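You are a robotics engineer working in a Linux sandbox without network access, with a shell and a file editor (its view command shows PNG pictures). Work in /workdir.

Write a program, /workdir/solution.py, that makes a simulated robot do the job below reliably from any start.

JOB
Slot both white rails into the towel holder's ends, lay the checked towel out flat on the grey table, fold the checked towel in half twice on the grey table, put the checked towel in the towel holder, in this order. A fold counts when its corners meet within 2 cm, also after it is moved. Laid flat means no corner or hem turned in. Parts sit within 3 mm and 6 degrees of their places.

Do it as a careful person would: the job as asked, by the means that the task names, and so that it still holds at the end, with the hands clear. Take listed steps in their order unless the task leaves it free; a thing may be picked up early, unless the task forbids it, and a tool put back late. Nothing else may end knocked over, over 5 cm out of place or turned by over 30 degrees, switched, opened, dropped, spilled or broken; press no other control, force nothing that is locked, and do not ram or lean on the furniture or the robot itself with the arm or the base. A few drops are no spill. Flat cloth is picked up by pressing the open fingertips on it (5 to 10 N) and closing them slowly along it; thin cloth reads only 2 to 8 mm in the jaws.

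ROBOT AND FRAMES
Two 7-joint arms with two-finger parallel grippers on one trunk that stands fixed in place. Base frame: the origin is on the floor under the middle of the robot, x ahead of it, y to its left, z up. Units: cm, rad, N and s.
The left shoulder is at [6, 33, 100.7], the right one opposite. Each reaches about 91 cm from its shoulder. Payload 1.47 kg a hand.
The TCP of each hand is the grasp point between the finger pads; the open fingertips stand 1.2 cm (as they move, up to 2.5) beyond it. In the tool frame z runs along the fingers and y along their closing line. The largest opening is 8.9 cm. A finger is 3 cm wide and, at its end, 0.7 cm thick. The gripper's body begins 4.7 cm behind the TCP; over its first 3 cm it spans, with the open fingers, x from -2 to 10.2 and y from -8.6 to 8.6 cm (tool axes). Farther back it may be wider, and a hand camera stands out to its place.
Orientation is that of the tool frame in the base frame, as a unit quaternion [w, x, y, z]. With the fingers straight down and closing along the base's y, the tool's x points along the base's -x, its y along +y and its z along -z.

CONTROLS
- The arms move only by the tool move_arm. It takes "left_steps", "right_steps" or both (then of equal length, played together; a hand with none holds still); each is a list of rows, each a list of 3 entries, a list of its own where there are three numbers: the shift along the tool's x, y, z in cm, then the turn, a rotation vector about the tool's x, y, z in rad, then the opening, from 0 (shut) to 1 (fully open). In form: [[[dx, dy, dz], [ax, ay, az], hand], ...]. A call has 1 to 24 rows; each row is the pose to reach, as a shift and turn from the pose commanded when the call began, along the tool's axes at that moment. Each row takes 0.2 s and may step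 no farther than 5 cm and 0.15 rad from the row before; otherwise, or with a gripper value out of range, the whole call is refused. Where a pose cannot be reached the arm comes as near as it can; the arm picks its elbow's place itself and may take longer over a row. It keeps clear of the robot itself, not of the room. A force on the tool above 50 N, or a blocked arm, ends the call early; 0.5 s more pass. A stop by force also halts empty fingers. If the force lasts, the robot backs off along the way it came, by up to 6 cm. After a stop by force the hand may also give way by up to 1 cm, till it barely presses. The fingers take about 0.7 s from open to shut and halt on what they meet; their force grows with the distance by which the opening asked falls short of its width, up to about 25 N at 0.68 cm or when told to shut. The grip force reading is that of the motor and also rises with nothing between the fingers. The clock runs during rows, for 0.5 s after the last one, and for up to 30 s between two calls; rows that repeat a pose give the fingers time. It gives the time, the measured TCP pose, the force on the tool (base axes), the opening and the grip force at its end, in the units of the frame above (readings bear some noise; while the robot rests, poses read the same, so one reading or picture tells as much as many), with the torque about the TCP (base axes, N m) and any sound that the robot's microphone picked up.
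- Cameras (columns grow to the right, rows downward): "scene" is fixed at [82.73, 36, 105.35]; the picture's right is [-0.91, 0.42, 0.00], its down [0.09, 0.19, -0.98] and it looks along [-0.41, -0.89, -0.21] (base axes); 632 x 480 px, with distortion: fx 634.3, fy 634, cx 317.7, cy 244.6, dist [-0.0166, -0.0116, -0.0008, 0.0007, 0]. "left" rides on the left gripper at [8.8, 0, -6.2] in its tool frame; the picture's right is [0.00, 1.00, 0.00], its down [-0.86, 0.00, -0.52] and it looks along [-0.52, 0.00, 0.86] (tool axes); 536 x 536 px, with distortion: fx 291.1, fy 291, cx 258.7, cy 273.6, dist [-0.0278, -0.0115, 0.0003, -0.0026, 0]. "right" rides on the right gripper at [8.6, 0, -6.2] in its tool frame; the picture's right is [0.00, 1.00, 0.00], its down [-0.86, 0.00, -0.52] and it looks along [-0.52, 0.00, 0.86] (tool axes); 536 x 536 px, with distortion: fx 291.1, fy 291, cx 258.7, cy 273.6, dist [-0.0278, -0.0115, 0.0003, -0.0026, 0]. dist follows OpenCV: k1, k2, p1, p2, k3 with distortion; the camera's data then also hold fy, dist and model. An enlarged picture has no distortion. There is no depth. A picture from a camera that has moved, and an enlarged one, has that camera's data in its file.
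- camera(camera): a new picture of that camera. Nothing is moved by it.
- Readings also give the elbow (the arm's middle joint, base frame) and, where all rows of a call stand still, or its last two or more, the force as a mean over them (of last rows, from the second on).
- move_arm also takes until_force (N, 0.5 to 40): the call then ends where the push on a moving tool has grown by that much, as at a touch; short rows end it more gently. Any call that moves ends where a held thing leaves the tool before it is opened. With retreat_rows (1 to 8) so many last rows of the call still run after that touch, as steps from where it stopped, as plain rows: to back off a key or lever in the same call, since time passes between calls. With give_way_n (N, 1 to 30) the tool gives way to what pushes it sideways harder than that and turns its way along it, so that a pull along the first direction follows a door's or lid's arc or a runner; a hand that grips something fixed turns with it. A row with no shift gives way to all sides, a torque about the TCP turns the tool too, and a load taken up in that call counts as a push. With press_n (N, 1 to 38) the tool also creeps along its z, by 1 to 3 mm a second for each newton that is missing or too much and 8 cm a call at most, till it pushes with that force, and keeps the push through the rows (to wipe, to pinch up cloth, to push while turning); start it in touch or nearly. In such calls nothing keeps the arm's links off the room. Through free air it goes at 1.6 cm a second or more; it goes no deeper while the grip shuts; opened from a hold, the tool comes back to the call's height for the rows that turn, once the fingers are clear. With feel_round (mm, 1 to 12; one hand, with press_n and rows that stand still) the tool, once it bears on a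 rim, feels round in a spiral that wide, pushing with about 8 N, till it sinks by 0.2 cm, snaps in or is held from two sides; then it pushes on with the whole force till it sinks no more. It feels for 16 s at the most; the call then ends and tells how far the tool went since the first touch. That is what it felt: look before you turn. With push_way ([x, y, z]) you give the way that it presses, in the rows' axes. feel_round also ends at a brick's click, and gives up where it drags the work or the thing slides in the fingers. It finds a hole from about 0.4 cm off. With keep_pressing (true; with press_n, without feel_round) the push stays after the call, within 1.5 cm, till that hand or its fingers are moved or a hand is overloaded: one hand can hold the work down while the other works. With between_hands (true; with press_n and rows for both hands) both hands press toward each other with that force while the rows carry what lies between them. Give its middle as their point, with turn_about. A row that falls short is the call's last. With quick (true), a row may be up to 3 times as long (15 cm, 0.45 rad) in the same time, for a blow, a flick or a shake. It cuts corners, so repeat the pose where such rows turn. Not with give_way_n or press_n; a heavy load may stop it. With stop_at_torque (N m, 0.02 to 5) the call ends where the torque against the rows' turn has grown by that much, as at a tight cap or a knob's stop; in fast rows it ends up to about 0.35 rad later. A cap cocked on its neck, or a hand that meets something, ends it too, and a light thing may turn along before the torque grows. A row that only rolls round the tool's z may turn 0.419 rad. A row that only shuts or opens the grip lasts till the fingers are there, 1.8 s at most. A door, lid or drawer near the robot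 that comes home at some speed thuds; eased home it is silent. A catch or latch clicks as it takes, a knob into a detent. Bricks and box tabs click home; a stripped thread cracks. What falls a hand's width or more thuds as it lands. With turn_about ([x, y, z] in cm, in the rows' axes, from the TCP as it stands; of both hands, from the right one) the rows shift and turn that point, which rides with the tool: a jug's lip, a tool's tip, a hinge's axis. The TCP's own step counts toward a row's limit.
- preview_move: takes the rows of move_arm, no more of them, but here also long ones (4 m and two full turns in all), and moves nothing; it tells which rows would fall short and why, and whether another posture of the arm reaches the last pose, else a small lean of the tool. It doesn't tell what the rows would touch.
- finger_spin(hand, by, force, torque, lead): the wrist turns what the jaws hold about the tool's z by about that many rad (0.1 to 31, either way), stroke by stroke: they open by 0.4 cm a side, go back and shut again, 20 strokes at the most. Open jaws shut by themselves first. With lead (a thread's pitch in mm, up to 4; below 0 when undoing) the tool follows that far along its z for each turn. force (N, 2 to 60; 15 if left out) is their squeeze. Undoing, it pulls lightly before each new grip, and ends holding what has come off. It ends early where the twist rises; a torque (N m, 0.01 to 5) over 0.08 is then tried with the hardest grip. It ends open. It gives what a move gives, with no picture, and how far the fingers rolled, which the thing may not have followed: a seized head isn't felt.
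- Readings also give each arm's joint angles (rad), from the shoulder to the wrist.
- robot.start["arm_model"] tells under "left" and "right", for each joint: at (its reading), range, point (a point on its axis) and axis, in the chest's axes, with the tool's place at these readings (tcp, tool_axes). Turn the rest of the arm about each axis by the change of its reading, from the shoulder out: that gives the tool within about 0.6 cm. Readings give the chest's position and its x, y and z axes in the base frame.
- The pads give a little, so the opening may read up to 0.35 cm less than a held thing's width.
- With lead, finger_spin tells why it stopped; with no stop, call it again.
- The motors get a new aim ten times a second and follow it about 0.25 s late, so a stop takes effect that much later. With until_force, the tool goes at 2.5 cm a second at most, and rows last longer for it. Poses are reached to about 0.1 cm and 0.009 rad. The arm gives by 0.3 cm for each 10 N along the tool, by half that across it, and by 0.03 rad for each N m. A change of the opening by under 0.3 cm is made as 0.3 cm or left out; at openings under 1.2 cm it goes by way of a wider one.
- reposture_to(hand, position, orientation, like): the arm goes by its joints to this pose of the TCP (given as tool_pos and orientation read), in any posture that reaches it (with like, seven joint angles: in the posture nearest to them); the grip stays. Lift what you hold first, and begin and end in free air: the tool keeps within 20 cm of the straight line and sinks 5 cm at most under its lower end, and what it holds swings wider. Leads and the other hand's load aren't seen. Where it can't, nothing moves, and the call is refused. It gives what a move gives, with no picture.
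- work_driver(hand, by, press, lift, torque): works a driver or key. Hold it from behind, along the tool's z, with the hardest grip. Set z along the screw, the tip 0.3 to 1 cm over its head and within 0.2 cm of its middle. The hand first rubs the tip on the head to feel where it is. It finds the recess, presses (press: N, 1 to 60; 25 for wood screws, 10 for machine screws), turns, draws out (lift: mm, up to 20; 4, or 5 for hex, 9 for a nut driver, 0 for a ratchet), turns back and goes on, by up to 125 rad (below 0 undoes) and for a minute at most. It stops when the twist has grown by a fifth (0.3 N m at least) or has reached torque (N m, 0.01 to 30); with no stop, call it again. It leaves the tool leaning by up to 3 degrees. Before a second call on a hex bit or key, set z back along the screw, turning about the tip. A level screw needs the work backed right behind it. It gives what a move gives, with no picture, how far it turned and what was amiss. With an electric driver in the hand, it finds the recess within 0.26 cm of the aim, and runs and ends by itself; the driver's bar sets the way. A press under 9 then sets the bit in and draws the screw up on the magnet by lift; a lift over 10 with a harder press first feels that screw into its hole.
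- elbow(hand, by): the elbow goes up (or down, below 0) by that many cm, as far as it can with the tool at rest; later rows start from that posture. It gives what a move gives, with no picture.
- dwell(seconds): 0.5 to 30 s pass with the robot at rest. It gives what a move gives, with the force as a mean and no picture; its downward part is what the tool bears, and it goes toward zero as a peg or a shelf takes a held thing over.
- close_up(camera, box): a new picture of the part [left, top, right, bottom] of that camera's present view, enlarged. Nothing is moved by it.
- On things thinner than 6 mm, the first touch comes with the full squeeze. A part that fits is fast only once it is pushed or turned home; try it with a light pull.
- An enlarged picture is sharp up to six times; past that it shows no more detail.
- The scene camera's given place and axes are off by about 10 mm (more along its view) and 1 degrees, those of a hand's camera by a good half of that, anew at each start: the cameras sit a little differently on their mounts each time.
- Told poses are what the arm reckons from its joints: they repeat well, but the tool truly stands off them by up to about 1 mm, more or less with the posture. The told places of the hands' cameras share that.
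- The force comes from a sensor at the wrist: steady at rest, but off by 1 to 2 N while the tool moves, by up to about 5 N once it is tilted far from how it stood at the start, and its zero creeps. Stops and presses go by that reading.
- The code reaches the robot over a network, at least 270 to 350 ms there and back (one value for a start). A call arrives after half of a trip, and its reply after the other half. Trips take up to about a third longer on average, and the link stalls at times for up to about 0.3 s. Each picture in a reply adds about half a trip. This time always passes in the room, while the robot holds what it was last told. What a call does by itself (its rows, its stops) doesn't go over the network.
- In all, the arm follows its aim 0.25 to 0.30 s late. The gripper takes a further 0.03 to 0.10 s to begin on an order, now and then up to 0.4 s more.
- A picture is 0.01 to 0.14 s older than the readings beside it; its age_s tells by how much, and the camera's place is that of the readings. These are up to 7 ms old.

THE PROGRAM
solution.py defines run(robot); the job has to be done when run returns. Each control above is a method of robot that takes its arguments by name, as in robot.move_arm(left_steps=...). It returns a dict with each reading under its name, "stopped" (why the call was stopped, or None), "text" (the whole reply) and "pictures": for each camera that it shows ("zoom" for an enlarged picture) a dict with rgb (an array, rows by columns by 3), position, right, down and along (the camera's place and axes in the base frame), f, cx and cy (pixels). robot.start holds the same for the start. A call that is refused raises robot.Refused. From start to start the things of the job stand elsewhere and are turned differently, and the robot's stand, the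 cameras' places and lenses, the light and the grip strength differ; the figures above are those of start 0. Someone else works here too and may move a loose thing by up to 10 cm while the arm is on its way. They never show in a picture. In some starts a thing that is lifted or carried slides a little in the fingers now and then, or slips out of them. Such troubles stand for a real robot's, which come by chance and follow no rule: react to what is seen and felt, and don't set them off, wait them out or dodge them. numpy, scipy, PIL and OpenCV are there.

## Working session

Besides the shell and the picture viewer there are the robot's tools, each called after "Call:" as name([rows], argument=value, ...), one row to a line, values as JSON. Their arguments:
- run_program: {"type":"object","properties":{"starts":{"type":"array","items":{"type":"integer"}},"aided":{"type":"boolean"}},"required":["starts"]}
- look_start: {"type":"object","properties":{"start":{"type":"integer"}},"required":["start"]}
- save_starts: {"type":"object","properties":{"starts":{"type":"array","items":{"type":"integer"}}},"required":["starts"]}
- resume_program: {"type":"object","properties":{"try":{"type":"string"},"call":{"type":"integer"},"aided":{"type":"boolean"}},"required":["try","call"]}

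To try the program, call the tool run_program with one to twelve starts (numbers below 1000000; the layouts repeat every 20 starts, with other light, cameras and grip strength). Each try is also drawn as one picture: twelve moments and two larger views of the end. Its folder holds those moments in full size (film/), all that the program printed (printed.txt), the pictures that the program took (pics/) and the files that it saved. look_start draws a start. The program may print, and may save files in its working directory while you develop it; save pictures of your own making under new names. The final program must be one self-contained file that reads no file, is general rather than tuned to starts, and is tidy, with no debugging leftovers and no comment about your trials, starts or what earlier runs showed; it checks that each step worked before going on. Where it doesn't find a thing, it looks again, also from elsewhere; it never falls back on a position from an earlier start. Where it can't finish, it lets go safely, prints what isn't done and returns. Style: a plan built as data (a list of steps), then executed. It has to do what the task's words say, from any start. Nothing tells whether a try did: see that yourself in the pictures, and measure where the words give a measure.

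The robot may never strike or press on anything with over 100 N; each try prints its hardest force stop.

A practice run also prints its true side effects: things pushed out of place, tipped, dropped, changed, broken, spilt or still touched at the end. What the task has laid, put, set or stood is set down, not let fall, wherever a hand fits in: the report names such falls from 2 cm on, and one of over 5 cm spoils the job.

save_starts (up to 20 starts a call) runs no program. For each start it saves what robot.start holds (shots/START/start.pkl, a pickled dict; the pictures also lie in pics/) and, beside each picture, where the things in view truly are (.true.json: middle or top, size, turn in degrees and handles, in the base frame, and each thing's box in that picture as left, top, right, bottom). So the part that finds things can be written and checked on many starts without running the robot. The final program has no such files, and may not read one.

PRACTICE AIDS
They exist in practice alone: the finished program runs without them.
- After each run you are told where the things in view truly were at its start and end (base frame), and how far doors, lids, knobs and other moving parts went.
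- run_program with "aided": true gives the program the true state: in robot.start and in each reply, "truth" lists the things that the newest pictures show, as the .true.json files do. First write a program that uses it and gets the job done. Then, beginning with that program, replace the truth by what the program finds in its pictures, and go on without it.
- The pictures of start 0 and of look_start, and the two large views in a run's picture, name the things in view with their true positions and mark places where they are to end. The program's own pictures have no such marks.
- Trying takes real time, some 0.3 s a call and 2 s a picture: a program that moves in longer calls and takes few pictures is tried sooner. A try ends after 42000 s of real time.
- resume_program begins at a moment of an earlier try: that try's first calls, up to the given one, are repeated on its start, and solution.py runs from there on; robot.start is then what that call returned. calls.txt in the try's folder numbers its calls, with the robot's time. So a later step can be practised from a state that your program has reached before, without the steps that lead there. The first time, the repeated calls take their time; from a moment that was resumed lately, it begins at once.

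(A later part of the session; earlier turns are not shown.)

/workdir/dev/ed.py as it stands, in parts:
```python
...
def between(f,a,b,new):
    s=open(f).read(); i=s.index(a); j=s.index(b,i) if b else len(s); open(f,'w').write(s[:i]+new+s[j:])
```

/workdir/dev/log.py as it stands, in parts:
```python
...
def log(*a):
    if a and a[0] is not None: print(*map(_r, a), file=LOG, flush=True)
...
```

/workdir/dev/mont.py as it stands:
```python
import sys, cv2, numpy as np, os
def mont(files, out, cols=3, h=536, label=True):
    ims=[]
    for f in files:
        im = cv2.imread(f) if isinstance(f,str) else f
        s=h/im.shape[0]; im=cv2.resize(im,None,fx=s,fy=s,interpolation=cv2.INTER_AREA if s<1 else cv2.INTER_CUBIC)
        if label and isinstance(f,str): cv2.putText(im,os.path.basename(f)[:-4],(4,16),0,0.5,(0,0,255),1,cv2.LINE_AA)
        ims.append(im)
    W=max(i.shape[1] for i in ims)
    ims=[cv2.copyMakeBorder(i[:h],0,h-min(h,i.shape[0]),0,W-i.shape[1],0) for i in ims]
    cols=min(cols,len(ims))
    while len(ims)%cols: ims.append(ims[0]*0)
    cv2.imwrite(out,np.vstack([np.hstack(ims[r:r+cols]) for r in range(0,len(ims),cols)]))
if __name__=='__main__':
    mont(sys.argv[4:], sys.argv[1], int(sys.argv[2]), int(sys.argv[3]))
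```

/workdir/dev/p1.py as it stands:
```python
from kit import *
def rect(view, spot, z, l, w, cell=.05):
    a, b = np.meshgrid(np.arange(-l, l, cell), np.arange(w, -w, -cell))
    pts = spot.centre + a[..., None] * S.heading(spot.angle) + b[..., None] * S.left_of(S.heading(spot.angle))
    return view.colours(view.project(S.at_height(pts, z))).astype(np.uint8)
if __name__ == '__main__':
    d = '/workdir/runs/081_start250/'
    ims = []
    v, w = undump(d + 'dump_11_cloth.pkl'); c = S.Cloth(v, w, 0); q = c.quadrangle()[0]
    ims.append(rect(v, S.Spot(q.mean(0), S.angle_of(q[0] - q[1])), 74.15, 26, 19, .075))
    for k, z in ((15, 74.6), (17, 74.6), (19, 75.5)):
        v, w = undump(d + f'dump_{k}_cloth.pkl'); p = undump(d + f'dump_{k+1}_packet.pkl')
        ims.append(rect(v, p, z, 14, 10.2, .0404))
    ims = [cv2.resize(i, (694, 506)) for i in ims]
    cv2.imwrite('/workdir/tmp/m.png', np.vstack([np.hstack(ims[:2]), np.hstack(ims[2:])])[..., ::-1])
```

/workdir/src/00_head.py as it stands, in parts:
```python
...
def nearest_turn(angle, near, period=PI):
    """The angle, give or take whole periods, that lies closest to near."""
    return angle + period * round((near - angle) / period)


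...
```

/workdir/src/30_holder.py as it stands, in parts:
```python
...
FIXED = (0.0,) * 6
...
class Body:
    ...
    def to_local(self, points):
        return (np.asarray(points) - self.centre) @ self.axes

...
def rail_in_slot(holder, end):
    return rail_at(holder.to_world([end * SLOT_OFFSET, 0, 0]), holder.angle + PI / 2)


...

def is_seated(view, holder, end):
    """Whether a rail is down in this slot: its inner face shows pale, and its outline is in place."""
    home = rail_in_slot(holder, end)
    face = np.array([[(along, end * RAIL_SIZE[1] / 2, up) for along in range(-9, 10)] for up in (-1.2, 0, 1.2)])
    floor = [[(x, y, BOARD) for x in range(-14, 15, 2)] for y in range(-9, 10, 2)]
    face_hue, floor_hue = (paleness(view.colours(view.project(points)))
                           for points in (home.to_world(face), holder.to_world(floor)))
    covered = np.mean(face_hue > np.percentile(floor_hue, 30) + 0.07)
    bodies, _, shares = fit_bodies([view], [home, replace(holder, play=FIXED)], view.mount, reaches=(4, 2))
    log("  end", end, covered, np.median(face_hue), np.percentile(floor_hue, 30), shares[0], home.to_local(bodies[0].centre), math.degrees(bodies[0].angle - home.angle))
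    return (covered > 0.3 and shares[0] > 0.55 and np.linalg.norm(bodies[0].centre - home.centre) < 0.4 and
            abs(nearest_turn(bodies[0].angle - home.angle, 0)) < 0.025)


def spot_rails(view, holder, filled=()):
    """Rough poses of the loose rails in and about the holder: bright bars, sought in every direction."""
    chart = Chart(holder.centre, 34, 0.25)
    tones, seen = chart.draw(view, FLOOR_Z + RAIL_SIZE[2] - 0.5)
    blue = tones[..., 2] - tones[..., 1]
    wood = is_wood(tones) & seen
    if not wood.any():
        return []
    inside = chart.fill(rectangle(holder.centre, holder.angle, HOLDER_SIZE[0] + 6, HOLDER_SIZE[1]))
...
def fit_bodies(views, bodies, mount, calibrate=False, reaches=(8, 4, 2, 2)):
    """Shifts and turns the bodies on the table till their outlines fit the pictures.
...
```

```bash
cd /workdir && cat > tmp/e1.py <<'E'
from ed import *
f='src/30_holder.py'
between(f,'def is_seated(view, holder, end):','def spot_rails(','''def is_seated(view, holder, end):
    """Whether the outline of a rail is seen down in this slot."""
    home = rail_in_slot(holder, end)
    (rail, _), _, (share, _) = fit_bodies([view], [home, replace(holder, play=FIXED)], view.mount, reaches=(4, 2))
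    log("  end", end, share, home.to_local(rail.centre), math.degrees(rail.angle - home.angle))
    return share > 0.45 and np.linalg.norm(rail.centre - home.centre) < 0.4 and abs(nearest_turn(rail.angle - home.angle, 0)) < 0.025


''')
E
cat dev/ed.py; grep -B3 -A6 "^  end.* 0.29 " runs/078_start220/log.txt | cut -c1-150; cat dev/u5.py; grep -E "hem near|^STEP take the towel|TROUBLE|^taut|^flaps|STEP pinch its middle" runs/091_start30[578]/log.txt | cut -c10-230
```

```text
import os
os.chdir('/workdir')
def sub(f,a,b,n=1):
    s=open(f).read(); assert a in s,(f,a); open(f,'w').write(s.replace(a,b) if n==0 else s.replace(a,b,n))
def between(f,a,b,new):
    s=open(f).read(); i=s.index(a); j=s.index(b,i) if b else len(s); open(f,'w').write(s[:i]+new+s[j:])
held [0.79, 0.89] [-0.3   0.02 -0.05] [ 0.   -0.17  0.  ] [-0.17  0.05 -0.29]
in 0.0 [-0.02 -0.02  0.02] [-0.1 -0.1 -0.8] [-0.01, 0.0, 0.0]
home [0.02 0.01 0.18] [0.  0.  0.4]
  end -1 1.0 0.8692369 0.42121357 0.29 [-0.14  0.02  0.  ] -0.34
  end 1 0.98 0.61601466 0.42121357 0.84 [ 0.   -0.26  0.  ] 0.15
  spotted 0.57 1.4
inspect 0.42 [ 50.81 -51.9   74.  ] [1] [array([-14.77,  -0.13,   2.9 ])]
TROUBLE Trouble('a rail is not seen in its slot')
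STEP find the rails 182.4
  end 1 1.0 0.6326318 0.43390262 0.86 [ 0.02 -0.19  0.  ] 0.24
"""pictures before a given trouble: u5.py TEXT BACK RUNS.. (BACK = list of offsets from the last dump)"""
from p1 import *
import sys,re
from mont import mont
text,back=sys.argv[1],[int(k) for k in sys.argv[2].split(',')]
ims=[]
for d in sorted(sum([glob.glob(f'/workdir/runs/{a}*/') for a in sys.argv[3:]],[])):
    fs=sorted(glob.glob(d+'dump_*_cloth.pkl'))
    L=open(d+'log.txt').read().splitlines()
    for i,l in enumerate(L):
        if not(l.startswith('TROUBLE') and text in l): continue
        nxt=[x for x in L[i:] if x.startswith('STEP')]
        tm=os.path.getmtime(d+'state_%06.1f.pkl'%float(nxt[0].split()[-1])) if nxt else 1e18
        before=[f for f in fs if os.path.getmtime(f)<tm]
        att=sum(x.startswith('STEP take the towel by') for x in L[:i]); folded=any(x.startswith('STEP fold it') for x in L[:i])
        t=[x for x in L[:i] if 'TRUTH' in x][-1]
        C=np.array(eval(re.search(r'TRUTH (\[\[.*?\]\])',t).group(1))); m=np.array(re.search(r'\]\] \[([^\]]*)\]',t).group(1).split(),float); C[:,:2]+=m
        for b in back:
            f=before[-1-b]; v,w=undump(f)
            im=rect(v,S.Spot(m,0),74.2,27,27,.14)[...,::-1].copy()
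            im=np.ascontiguousarray(np.rot90(im))
            if b==0:
              for q,c in enumerate(C):
                u=(int((27-(c[1]-m[1]))/.14),int((27-(c[0]-m[0]))/.14)); cv2.circle(im,u,3,(0,0,255),1); cv2.putText(im,f'{q}:{c[2]}',u,0,.5,(255,0,0),1)
            cv2.putText(im,f'{d[-4:-1]} a{att}{"F" if folded else ""} {os.path.basename(f)[5:7]}',(4,18),0,.65,(0,0,255),2); ims.append(im)
mont(ims,'/workdir/tmp/m.png',6,330)
start305/log.txt:STEP take the towel by a corner 129.1
start305/log.txt:hem near False None
start305/log.txt:taut 48.95 [-0.5 -3.7 -0.1] [ 0.7  3.8 -0.6]
start305/log.txt:flaps [[array([-0.9,  3.3]), 0.34], [array([-5. , -8.8]), 1.5]]
start305/log.txt:taut 25.57 [ 0.1 -2.5 -0.1] [ 0.2  2.8 -0.3]
start305/log.txt:TROUBLE Trouble("the towel's far hem does not lie open")
start305/log.txt:STEP take the towel by a corner 315.0
start305/log.txt:hem near True [0.07 1.  ]
start305/log.txt:taut 51.14 [-0.3 -3.5  0. ] [ 0.7  3.5 -0.4]
start305/log.txt:flaps [[array([ 3. , 11.6]), 1.55], [array([ 6.8, -8.1]), 1.65]]
start305/log.txt:taut 20.81 [-0.2 -3.9  0. ] [ 0.5  4.  -0.2]
start305/log.txt:TROUBLE Trouble('the corners in hand do not end one hem')
start305/log.txt:STEP take the towel by a corner 548.3
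start305/log.txt:hem near False None
start305/log.txt:taut 47.82 [-0.3 -4.5 -0.4] [ 0.6  5.1 -0.4]
start305/log.txt:flaps [[array([-2.4, 12.6]), 1.31], [array([-6.7, -4.2]), 1.34], [array([-10.5, -15. ]), 2.16], [array([-19.8, -14.8]), 2.25]]
start305/log.txt:flaps [[array([-2.2, 12.9]), 1.21], [array([-6.6, -4. ]), 1.46], [array([-10.4, -14.5]), 2.06], [array([-19.8, -14.3]), 2.37]]
start305/log.txt:taut 23.93 [-0.5 -0.1 -0.7] [ 0.4  0.4 -0.2]
start305/log.txt:TROUBLE Trouble("the towel's far hem does not lie open")
start307/log.txt:TROUBLE Slipped('stopped in row 6 (right hand): the held thing left the tool; the commanded pose is now the measured one')
start307/log.txt:STEP take the towel by a corner 172.5
start307/log.txt:hem near False None
start307/log.txt:taut 47.51 [-0.1 -4.4 -0.2] [0.4 4.1 0. ]
start307/log.txt:flaps [[array([ 7.9, 11.6]), 0.34], [array([-23.6,  -9.9]), 3.71]]
start307/log.txt:flaps [[array([ 9. , 12.1]), 0.4], [array([-23.4, -10.1]), 3.57]]
start307/log.txt:TROUBLE Trouble('no corner lies next to the held one')
start307/log.txt:STEP take the towel by a corner 344.5
start307/log.txt:hem near False None
start307/log.txt:taut 43.52 [-0.5 -2.9 -0.3] [1.2 3.  0.1]
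start307/log.txt:flaps [[array([-0.5, -8.5]), 0.34], [array([0.7, 9.4]), 0.6], [array([-25.5, -10.9]), 2.41]]
start307/log.txt:taut 26.94 [-0.6 -1.4 -0.3] [1.2 1.5 0.1]
start307/log.txt:TROUBLE Trouble("the towel's far hem does not lie open")
start307/log.txt:STEP take the towel by a corner 503.1
start307/log.txt:hem near True [0.07 1.  ]
start307/log.txt:taut 51.6 [ 0.2 -3.6 -0.1] [1.4 3.6 0.1]
start307/log.txt:flaps [[array([-1.7,  8.5]), 0.28], [array([ 7.8, -5.5]), 1.07], [array([ 23.4, -11.2]), 3.26]]
start307/log.txt:taut 30.26 [ 0.3 -2.5 -0.3] [ 1.6  1.7 -0.2]
start307/log.txt:STEP pinch its middle 1038.9
start307/log.txt:TROUBLE Trouble("the towel's corners do not meet")
start308/log.txt:STEP take the towel by a corner 149.3
start308/log.txt:hem near False None
start308/log.txt:taut 51.96 [-0.7 -1.7 -0.4] [0.  1.6 0.3]
start308/log.txt:flaps [[array([ 1.2, 13.1]), 0.33], [array([-7.3, -8.2]), 1.58], [array([-7.9, -9.7]), 1.66]]
start308/log.txt:taut 22.11 [-1.6 -3.5 -0.3] [0.6 3.8 0.7]
start308/log.txt:TROUBLE Slipped('stopped in row 4 (right hand): the held thing left the tool; the commanded pose is now the measured one')
start308/log.txt:STEP take the towel by a corner 371.4
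start308/log.txt:hem near False [0.21 0.98]
start308/log.txt:taut 51.86 [-1.2 -2.3  0.3] [-0.1  2.2  0.1]
start308/log.txt:flaps [[array([ 4. , 11.1]), 0.23], [array([-13.4,  32.9]), 1.36], [array([-7.9, -7.9]), 1.55], [array([-16. , -14.5]), 2.23], [array([-13.6, -13.4]), 2.98]]
start308/log.txt:taut 24.48 [-1.4 -1.9  0. ] [0.1 2.3 0.6]
start308/log.txt:STEP pinch its middle 617.4
start308/log.txt:TROUBLE Trouble("the towel's corners do not meet")
```

```bash
cd /workdir && PYTHONPATH=dev python3 tmp/e1.py && python3 dev/hist.py 082 084 | sed -e 's/ P1 .*/ P1/' | cut -c1-170 | paste -sd' ' | sed -e 's/ 08[24]_start/\n/g' -e 's/ r R1 R2 *//g' -e 's/   */ /g'; cd dev; python3 u5.py "far hem does not" 2,1,0 091
```

```text
082_start260C 132 (0.39) D (0.09) (0.51) H s51 (0.39) s28 LB F 292 (0.33,0.24) P1 C 549 (0.72) (0.51) D !!<t. does not hang from a corner>
261!!<stopped in row 15 (right hand): the held thi>C 215 (0.36) D (0.36) H s51 (0.2) s26 LB F 354 (0.24,0.65) (0.2,0.2) !!<t.'s far hem does not lie open>
262C 125 (0.34) D (0.23) H s52 (0.3) s27 LB F 268 (0.15,0.3) (0.23,0.23) P1
263 r R1 !!<the rail and its slot could not be made out>C 199 (0.24) D (0.12) (0.32) H s52 (0.32) s24 LB F 358 (0.24,0.24) (0.24,0.52) (0.24,0.24) !!<t. does not come to lie flat>
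264C 124 (0.32) D (0.24) H s52 (0.0) (0.24) s23 !!<the corners in hand do not end one hem> C 293 (0.24) D (0.2) H s52 (0.0) (0.24) s22 !!<the corners in hand do not end one hem> C 459 (0.24) D (0.24) H s52 !!<no corner lies next to the held one>
265C 135 (0.44) D (0.73) (0.44) H s50 !!<no corner lies next to the held one> C 280 (0.21) D (0.0) (0.36) H s50 (0.39) s27 LB F 445 (0.21,0.36) P1
266!!<stopped in row 17 (right hand): the held thi>C 162 (0.26) D (0.0) (0.45) H s50 (0.19) s28 LB F 317 (0.38,0.38) P1
267C 137 (0.54) D (0.17) H s52 (0.48) s26 LB F 283 (0.2,0.71) P1
268C 133 (0.36) D (0.48) H s52 (0.0) (0.28) s22 !!<the corners in hand do not end one hem> C 329 (0.28) D (0.32) H s52 (0.32) s25 LB F 477 (0.44,0.48) !!<t. could not be brought into view>
272C 126 (0.24) D (0.79) (0.2) H s49 !!<no corner lies next to the held one> C 283 (0.64) D (0.15) (0.0) (0.33) H s48 (0.2) s29 LB F 477 (0.24,0.4) P1
273C 125 (0.5) D (0.68) (0.32) H s52 !!<no corner lies next to the held one> C 284 (0.0) (0.11) D !!<stopped in row 19 (left hand): the held thin> C 353 (0.29) D (0.25) H s52 (0.43) s28 LB F 492 (0.25,0.25) P1
274C 126 (0.4) D (0.29) H s52 (0.29) s22 !!<the corners in hand do not end one hem> C 289 (0.23) D (0.36) H s52 (0.0) (0.29) s23 !!<the corners in hand do not end one hem> C 462 (0.52) D (0.29) H s52 (0.29) s28 LB
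280 r R1 !!<stopped in row 1 (right hand): the held thin>!!<stopped in row 1 (right hand): the held thin>!!<the rail is not in the jaws> r R1 R C 228 (0.39) D (0.25) H !!<stopped in row 11 (right hand): the held thi> C 339 (0.0) (0.25) D (0.84) (0.31) H s50 (0.48) s29 LB F 536 (0.25,0.28) flick TURN (0.45,0.59) (0.31,0.28) P1
281C 125 (0.53) D (0.59) H s52 !!<no corner lies next to the held one> C 263 (0.73) (1.21) (0.15) D (0.29) H s44 (0.15) (0.0) (0.4) s22 LB F 530 !!<t.'s far hem does not lie open> C 552 (0.24) D (0.53) H s52 (0.24) s29 LB F 698 !!<t.'s far hem does not lie open> C 713 (0.24) D (0.24) H s52 !!<no corner lies next to the held one> C 845 (0.4) D (0.15) (0.55) H s52 (0.11) (0.24) s23 LB
282C 122 (0.24) D (0.36) H s50 (0.2) s29 LB F 259 (0.24,0.44) flick TURN (0.24,0.4) (0.32,0.28) P1 C 836 (0.64) D !!<t. does not hang from a corner>
283C 123 (0.25) D (0.45) H s52 (0.33) s25 LB F 276 (0.35,0.45) P1 C 577 (0.75) (0.25) D (0.25) H s47 !!<no corner lies next to the held one> C 745 (0.65) D (0.47) H s38 !!<no corner lies next to the held one> C 883 (0.65) D (0.25) H s41 (0.2) s34 LB
285!!<stopped in row 6 (right hand): the held thin>C 165 (0.43) D (0.24) H s51 (0.24) s25 LB F 309 (0.24,0.29) P1 C 564 (0.43) D (0.32) H s50 (0.24) s25 LB F 711 !!<t.'s far hem does not lie open> C 728 (0.0) (0.96) (0.24) D (0.79) (0.29) H s48 (0.24) s22 LB
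286C 129 (0.23) D (0.6) H s52 (0.0) (0.0) (0.23) s29 LB F 313 (0.23,0.23) flick P1 C 733 (0.48) D !!<t. does not hang from a corner> C 820 (0.23) D (0.64) H s52 (0.44) s26 LB
287 r R1 !!<stopped in row 15 (right hand): the held thi>!!<stopped in row 15 (right hand): the held thi>!!<stopped in row 22 (right hand): the C 373 (0.48) D (0.0) (0.37) H s52 (0.41) s27 LB F 547 (0.22,0.22) P1 C 817 (0.85) (0.33) D !!<t. does not hang from a corner>
288C 139 (0.23) D (0.72) (0.23) H s52 (0.44) s28 LB F 319 (0.44,0.56) P1 C 563 (0.68) (0.33) D (0.72) (0.64) H s40 !!<no corner lies next to the held one> C 772 (0.29) D (0.52) H s44 (0.68) (0.0) (0.23) s25 LB
290C 123 (0.53) D (0.19) H s52 (0.29) s30 LB F 266 (0.43,0.6) P1 C 510 (0.43) D !!<stopped in row 21 (left hand): the held thin> C 565 (0.43) D !!<t. does not hang from a corner> C 654 (0.67) (1.32) (0.91) D !!<t. does not hang from a corner> C 806 (0.43) D (0.43) H s50 (0.67) (0.41) s21 LB
293!!<the rail does not go into its slot>C 246 (0.44) D (0.28) H s52 (0.0) (0.56) s25 LB F 429 (0.24,0.48) !!<stopped in row 3 (right hand): the held thin> C 497 (0.0) (0.48) D (0.24) H s50 (0.2) s26 LB F 679 !!<t.'s far hem does not lie open> C 693 (0.24) D (0.68) (0.8) (0.24) H s49 !!<no corner lies next to the held one> C 875 (0.48) D (0.16) (0.24) H s52 (0.6) s30 LB
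294C 124 (0.35) D (0.38) H s52 (0.16) (0.19) s26 LB F 307 (0.26,0.32) flick TURN (0.26,0.45) (0.26,0.38) P1 C 845 (0.35) D (0.35) H s51 (0.45) s21 !!<the corners in hand do not end one hem>
297C 132 (0.24) D (0.12) (0.24) H s51 (0.33) s25 LB F 302 (0.21,0.69) P1 C 540 (0.0) (0.81) (0.57) D (0.36) H s40 !!<no corner lies next to the held one> C 751 (0.21) D !!<t. does not hang from a corner> C 839 (0.6) D !!<t. does not hang from a corner>
```

View /workdir/tmp/m.png

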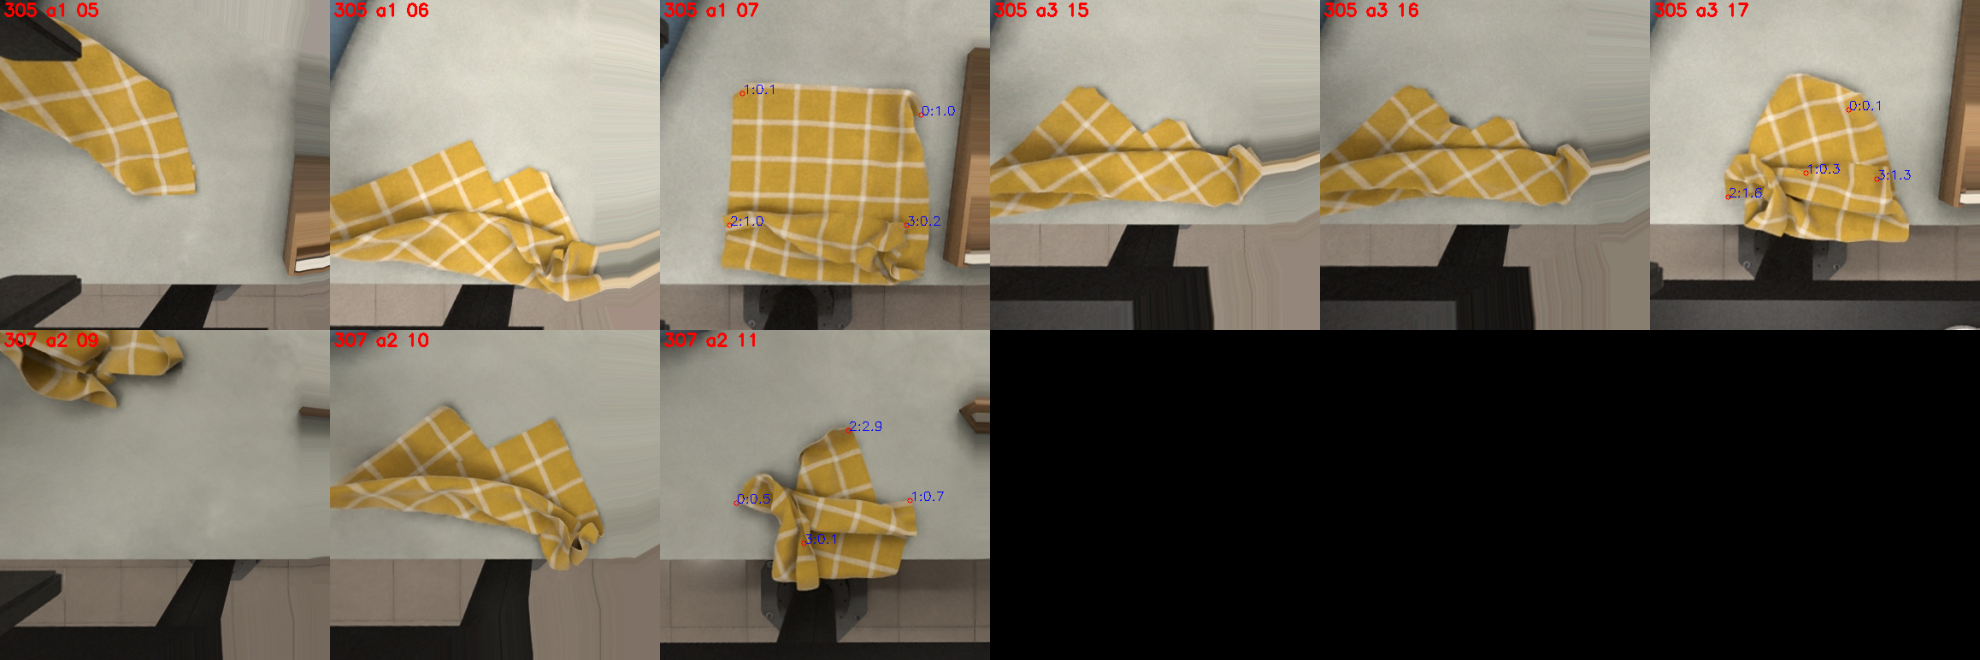

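```bash
cd /workdir/dev; python3 u5.py "far hem does not" 0 078 081 082 084 091; cp ../tmp/m.png ../tmp/m1.png; python3 u5.py "no corner lies next" 0 084 091
```

```text
(no output)
```

View /workdir/tmp/m1.png

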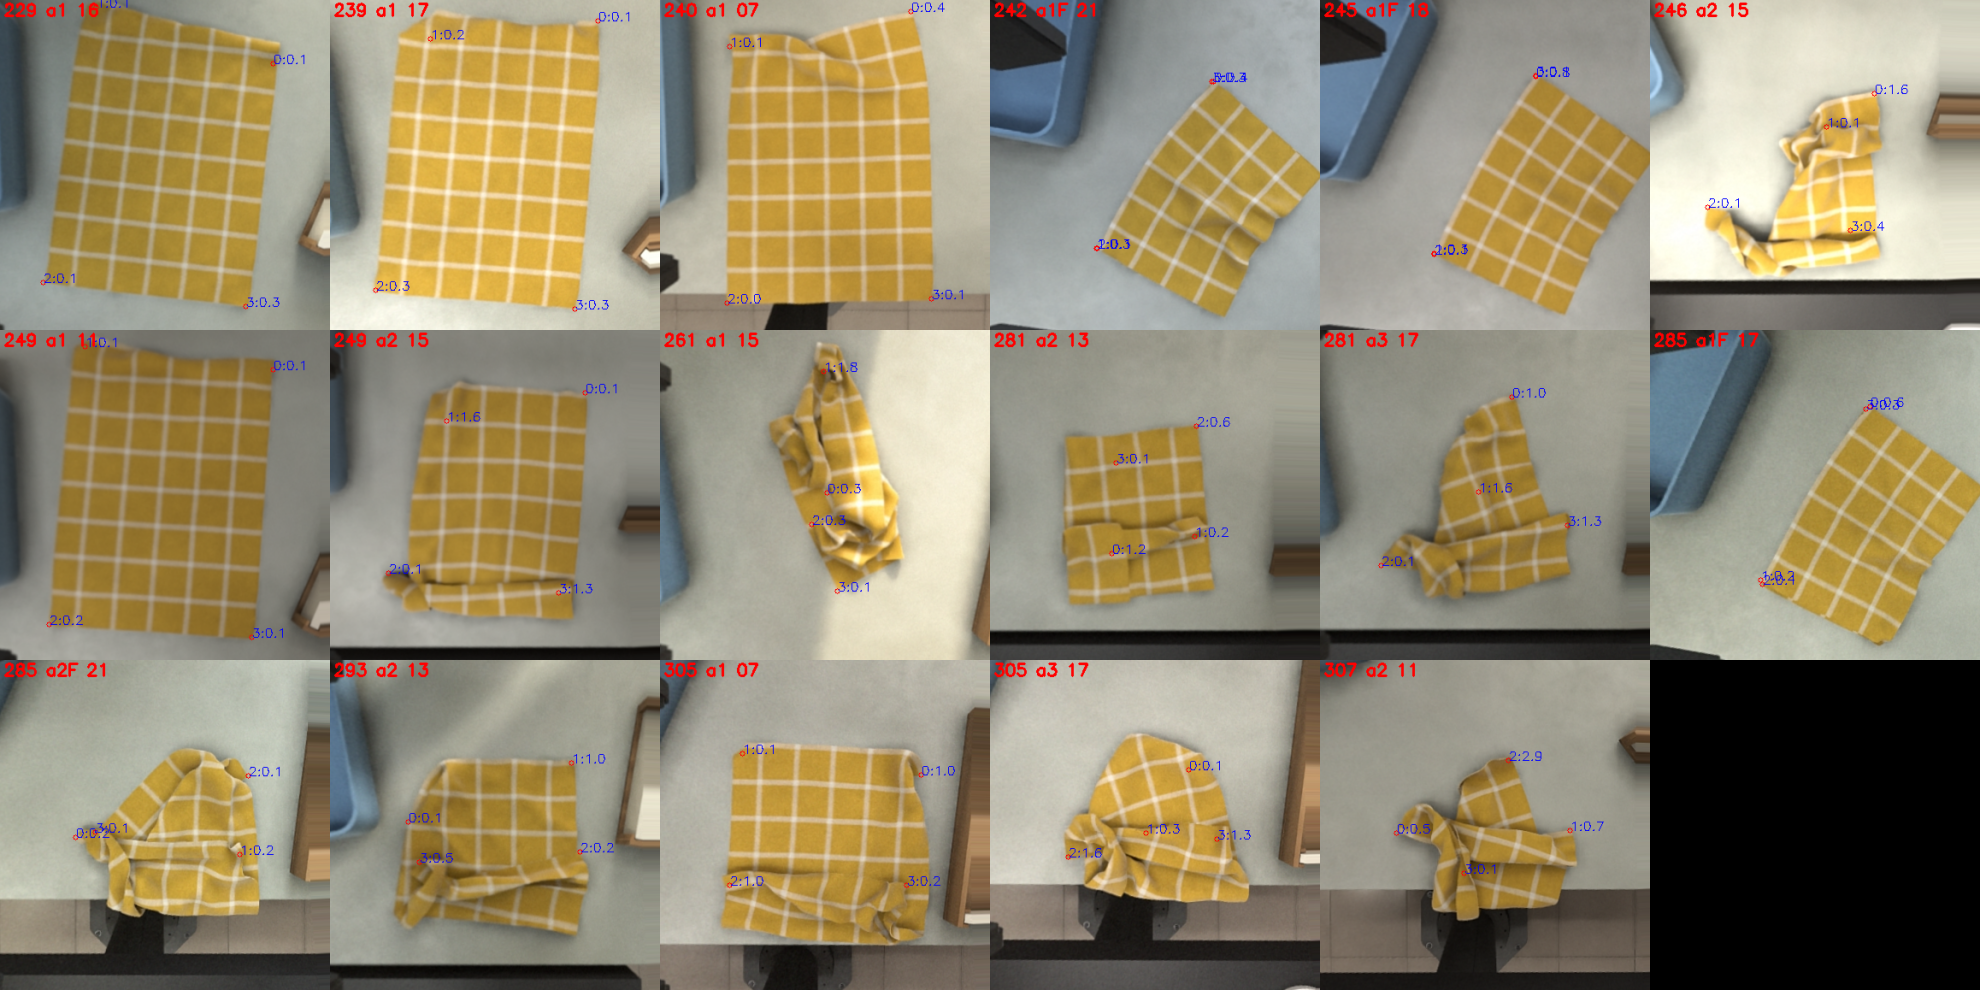

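View /workdir/tmp/m.png

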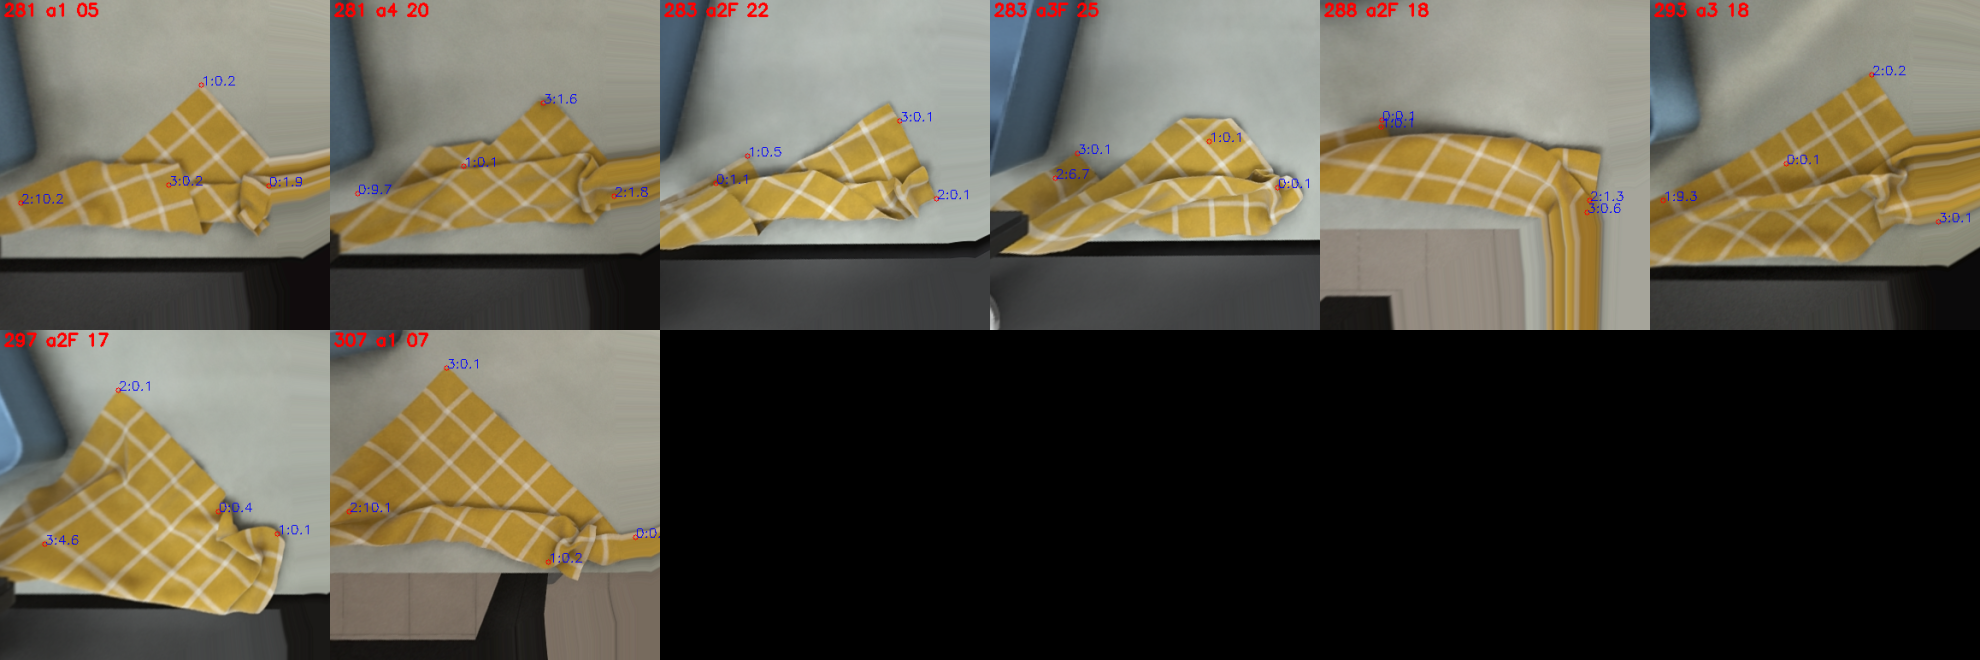

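```bash
cd /workdir; awk '/STEP fold it in half again/{f=1} f{print}' runs/091_start304/log.txt | grep -v -E "^spot" | cut -c1-330 | head -20; grep -h "^landing" runs/091*/log.txt runs/084*/log.txt | awk '{print $NF}' | sort | uniq -c
```

```text
STEP fold it in half again 796.9
landing [57.   -0.68] -8.0 1.4
  moved 801.9 [['left', array([58.11, -1.82, 93.71]), 0.47], ['right', array([ 42.3 , -15.21,  93.62]), 0.4]]
   TRUTH [[0.8, 0.2, 4.0], [-1.2, -0.8, 5.7], [-0.7, 1.5, 4.4], [1.0, -1.0, 5.0]] [58.95 -2.12] 0.06 95.3 pairs [1.6 2.7 2.9 3.1 2.  2.4]
  moved 810.9 [['left', array([80.08,  6.45, 94.29]), 0.43], ['right', array([ 77.19, -13.91,  94.35]), 0.4]]
  moved 812.2 [['left', array([79.02,  6.66, 91.56]), 0.43], ['right', array([ 76.19, -13.72,  91.57]), 0.4]]
hover [[1.01, 1.1, -0.82, 1.75, 0.29, -0.73, 2.15], [-1.7, -1.69, 1.7, 1.62, 2.57, 0.07, -2.46]]
   TRUTH [[0.4, 0.4, 2.3], [-0.2, -1.8, 4.1], [-1.1, 0.7, 2.2], [0.8, 0.7, 4.4]] [80.58  6.9 ] 0.07 92.1 pairs [2.2 3.3 2.9 2.9 1.5 2.7]
laid [[1.36, 0.61, -0.7, 2.64, 0.18, -0.59, 2.12], [-1.28, -0.89, 2.24, 2.26, 2.19, -0.1, -2.38]]
   TRUTH [[1.1, 0.2, 0.6], [-1.2, -1.2, 0.5], [0.1, 0.7, 0.1], [-0.1, 0.3, 1.1]] [65.38  9.5 ] 0.26 76.4 pairs [1.3 2.3 2.7 1.1 1.2 2. ]
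left [[2.33, 0.39, -1.76, 2.51, 0.51, 0.04, 1.62], [-1.83, -0.24, 2.65, 2.01, 2.25, -0.67, -3.05]]
SHORT 823.3 1 16 1.55 ['right hand out of reach, approached as far as the arm can: row 2 (row 2: joint 3, 7 at its end (1 is at the shoulder); short by 1.4 cm and 0.035 rad)'] [[2.58, 0.46, -2.06, 2.52, 0.53, 0.21, 1.47], [-2.22, -0.1, 3.05, 2.06, 2.23, -0.76, -3.06]]
TROUBLE Trouble('move_arm was refused: row 1 steps farther than a row can; nothing moved')
SHORT 828.1 0 15 3.19 ['right hand out of reach, approached as far as the arm can: row 2 (row 2: joint 3, 7 at its end (1 is at the shoulder); short by 3.1 cm and 0.087 rad)'] [[2.7, 0.52, -2.22, 2.55, 0.54, 0.33, 1.32], [-2.22, -0.06, 3.04, 2.09, 2.25, -0.75, -3.05]]
REPOSTURE left 828.1 [49.56 14.04 99.3 ] [2.7, 0.52, -2.22, 2.55, 0.54, 0.33, 1.32]
   -> 832.9 [ 28.03  37.99 108.  ] [-0.21, -0.87, -0.01, 2.4, -0.01, 1.61, -0.21]
REPOSTURE right 832.9 [ 48.   -13.53  98.53] [-2.21, -0.06, 3.04, 2.09, 2.25, -0.75, -3.05]
   -> 838.2 [ 20.98 -66.02 108.03] [-0.27, -0.53, -0.66, 2.09, -0.32, 1.49, -0.83]
      1 0.3
     20 0.6
     17 1.4
```

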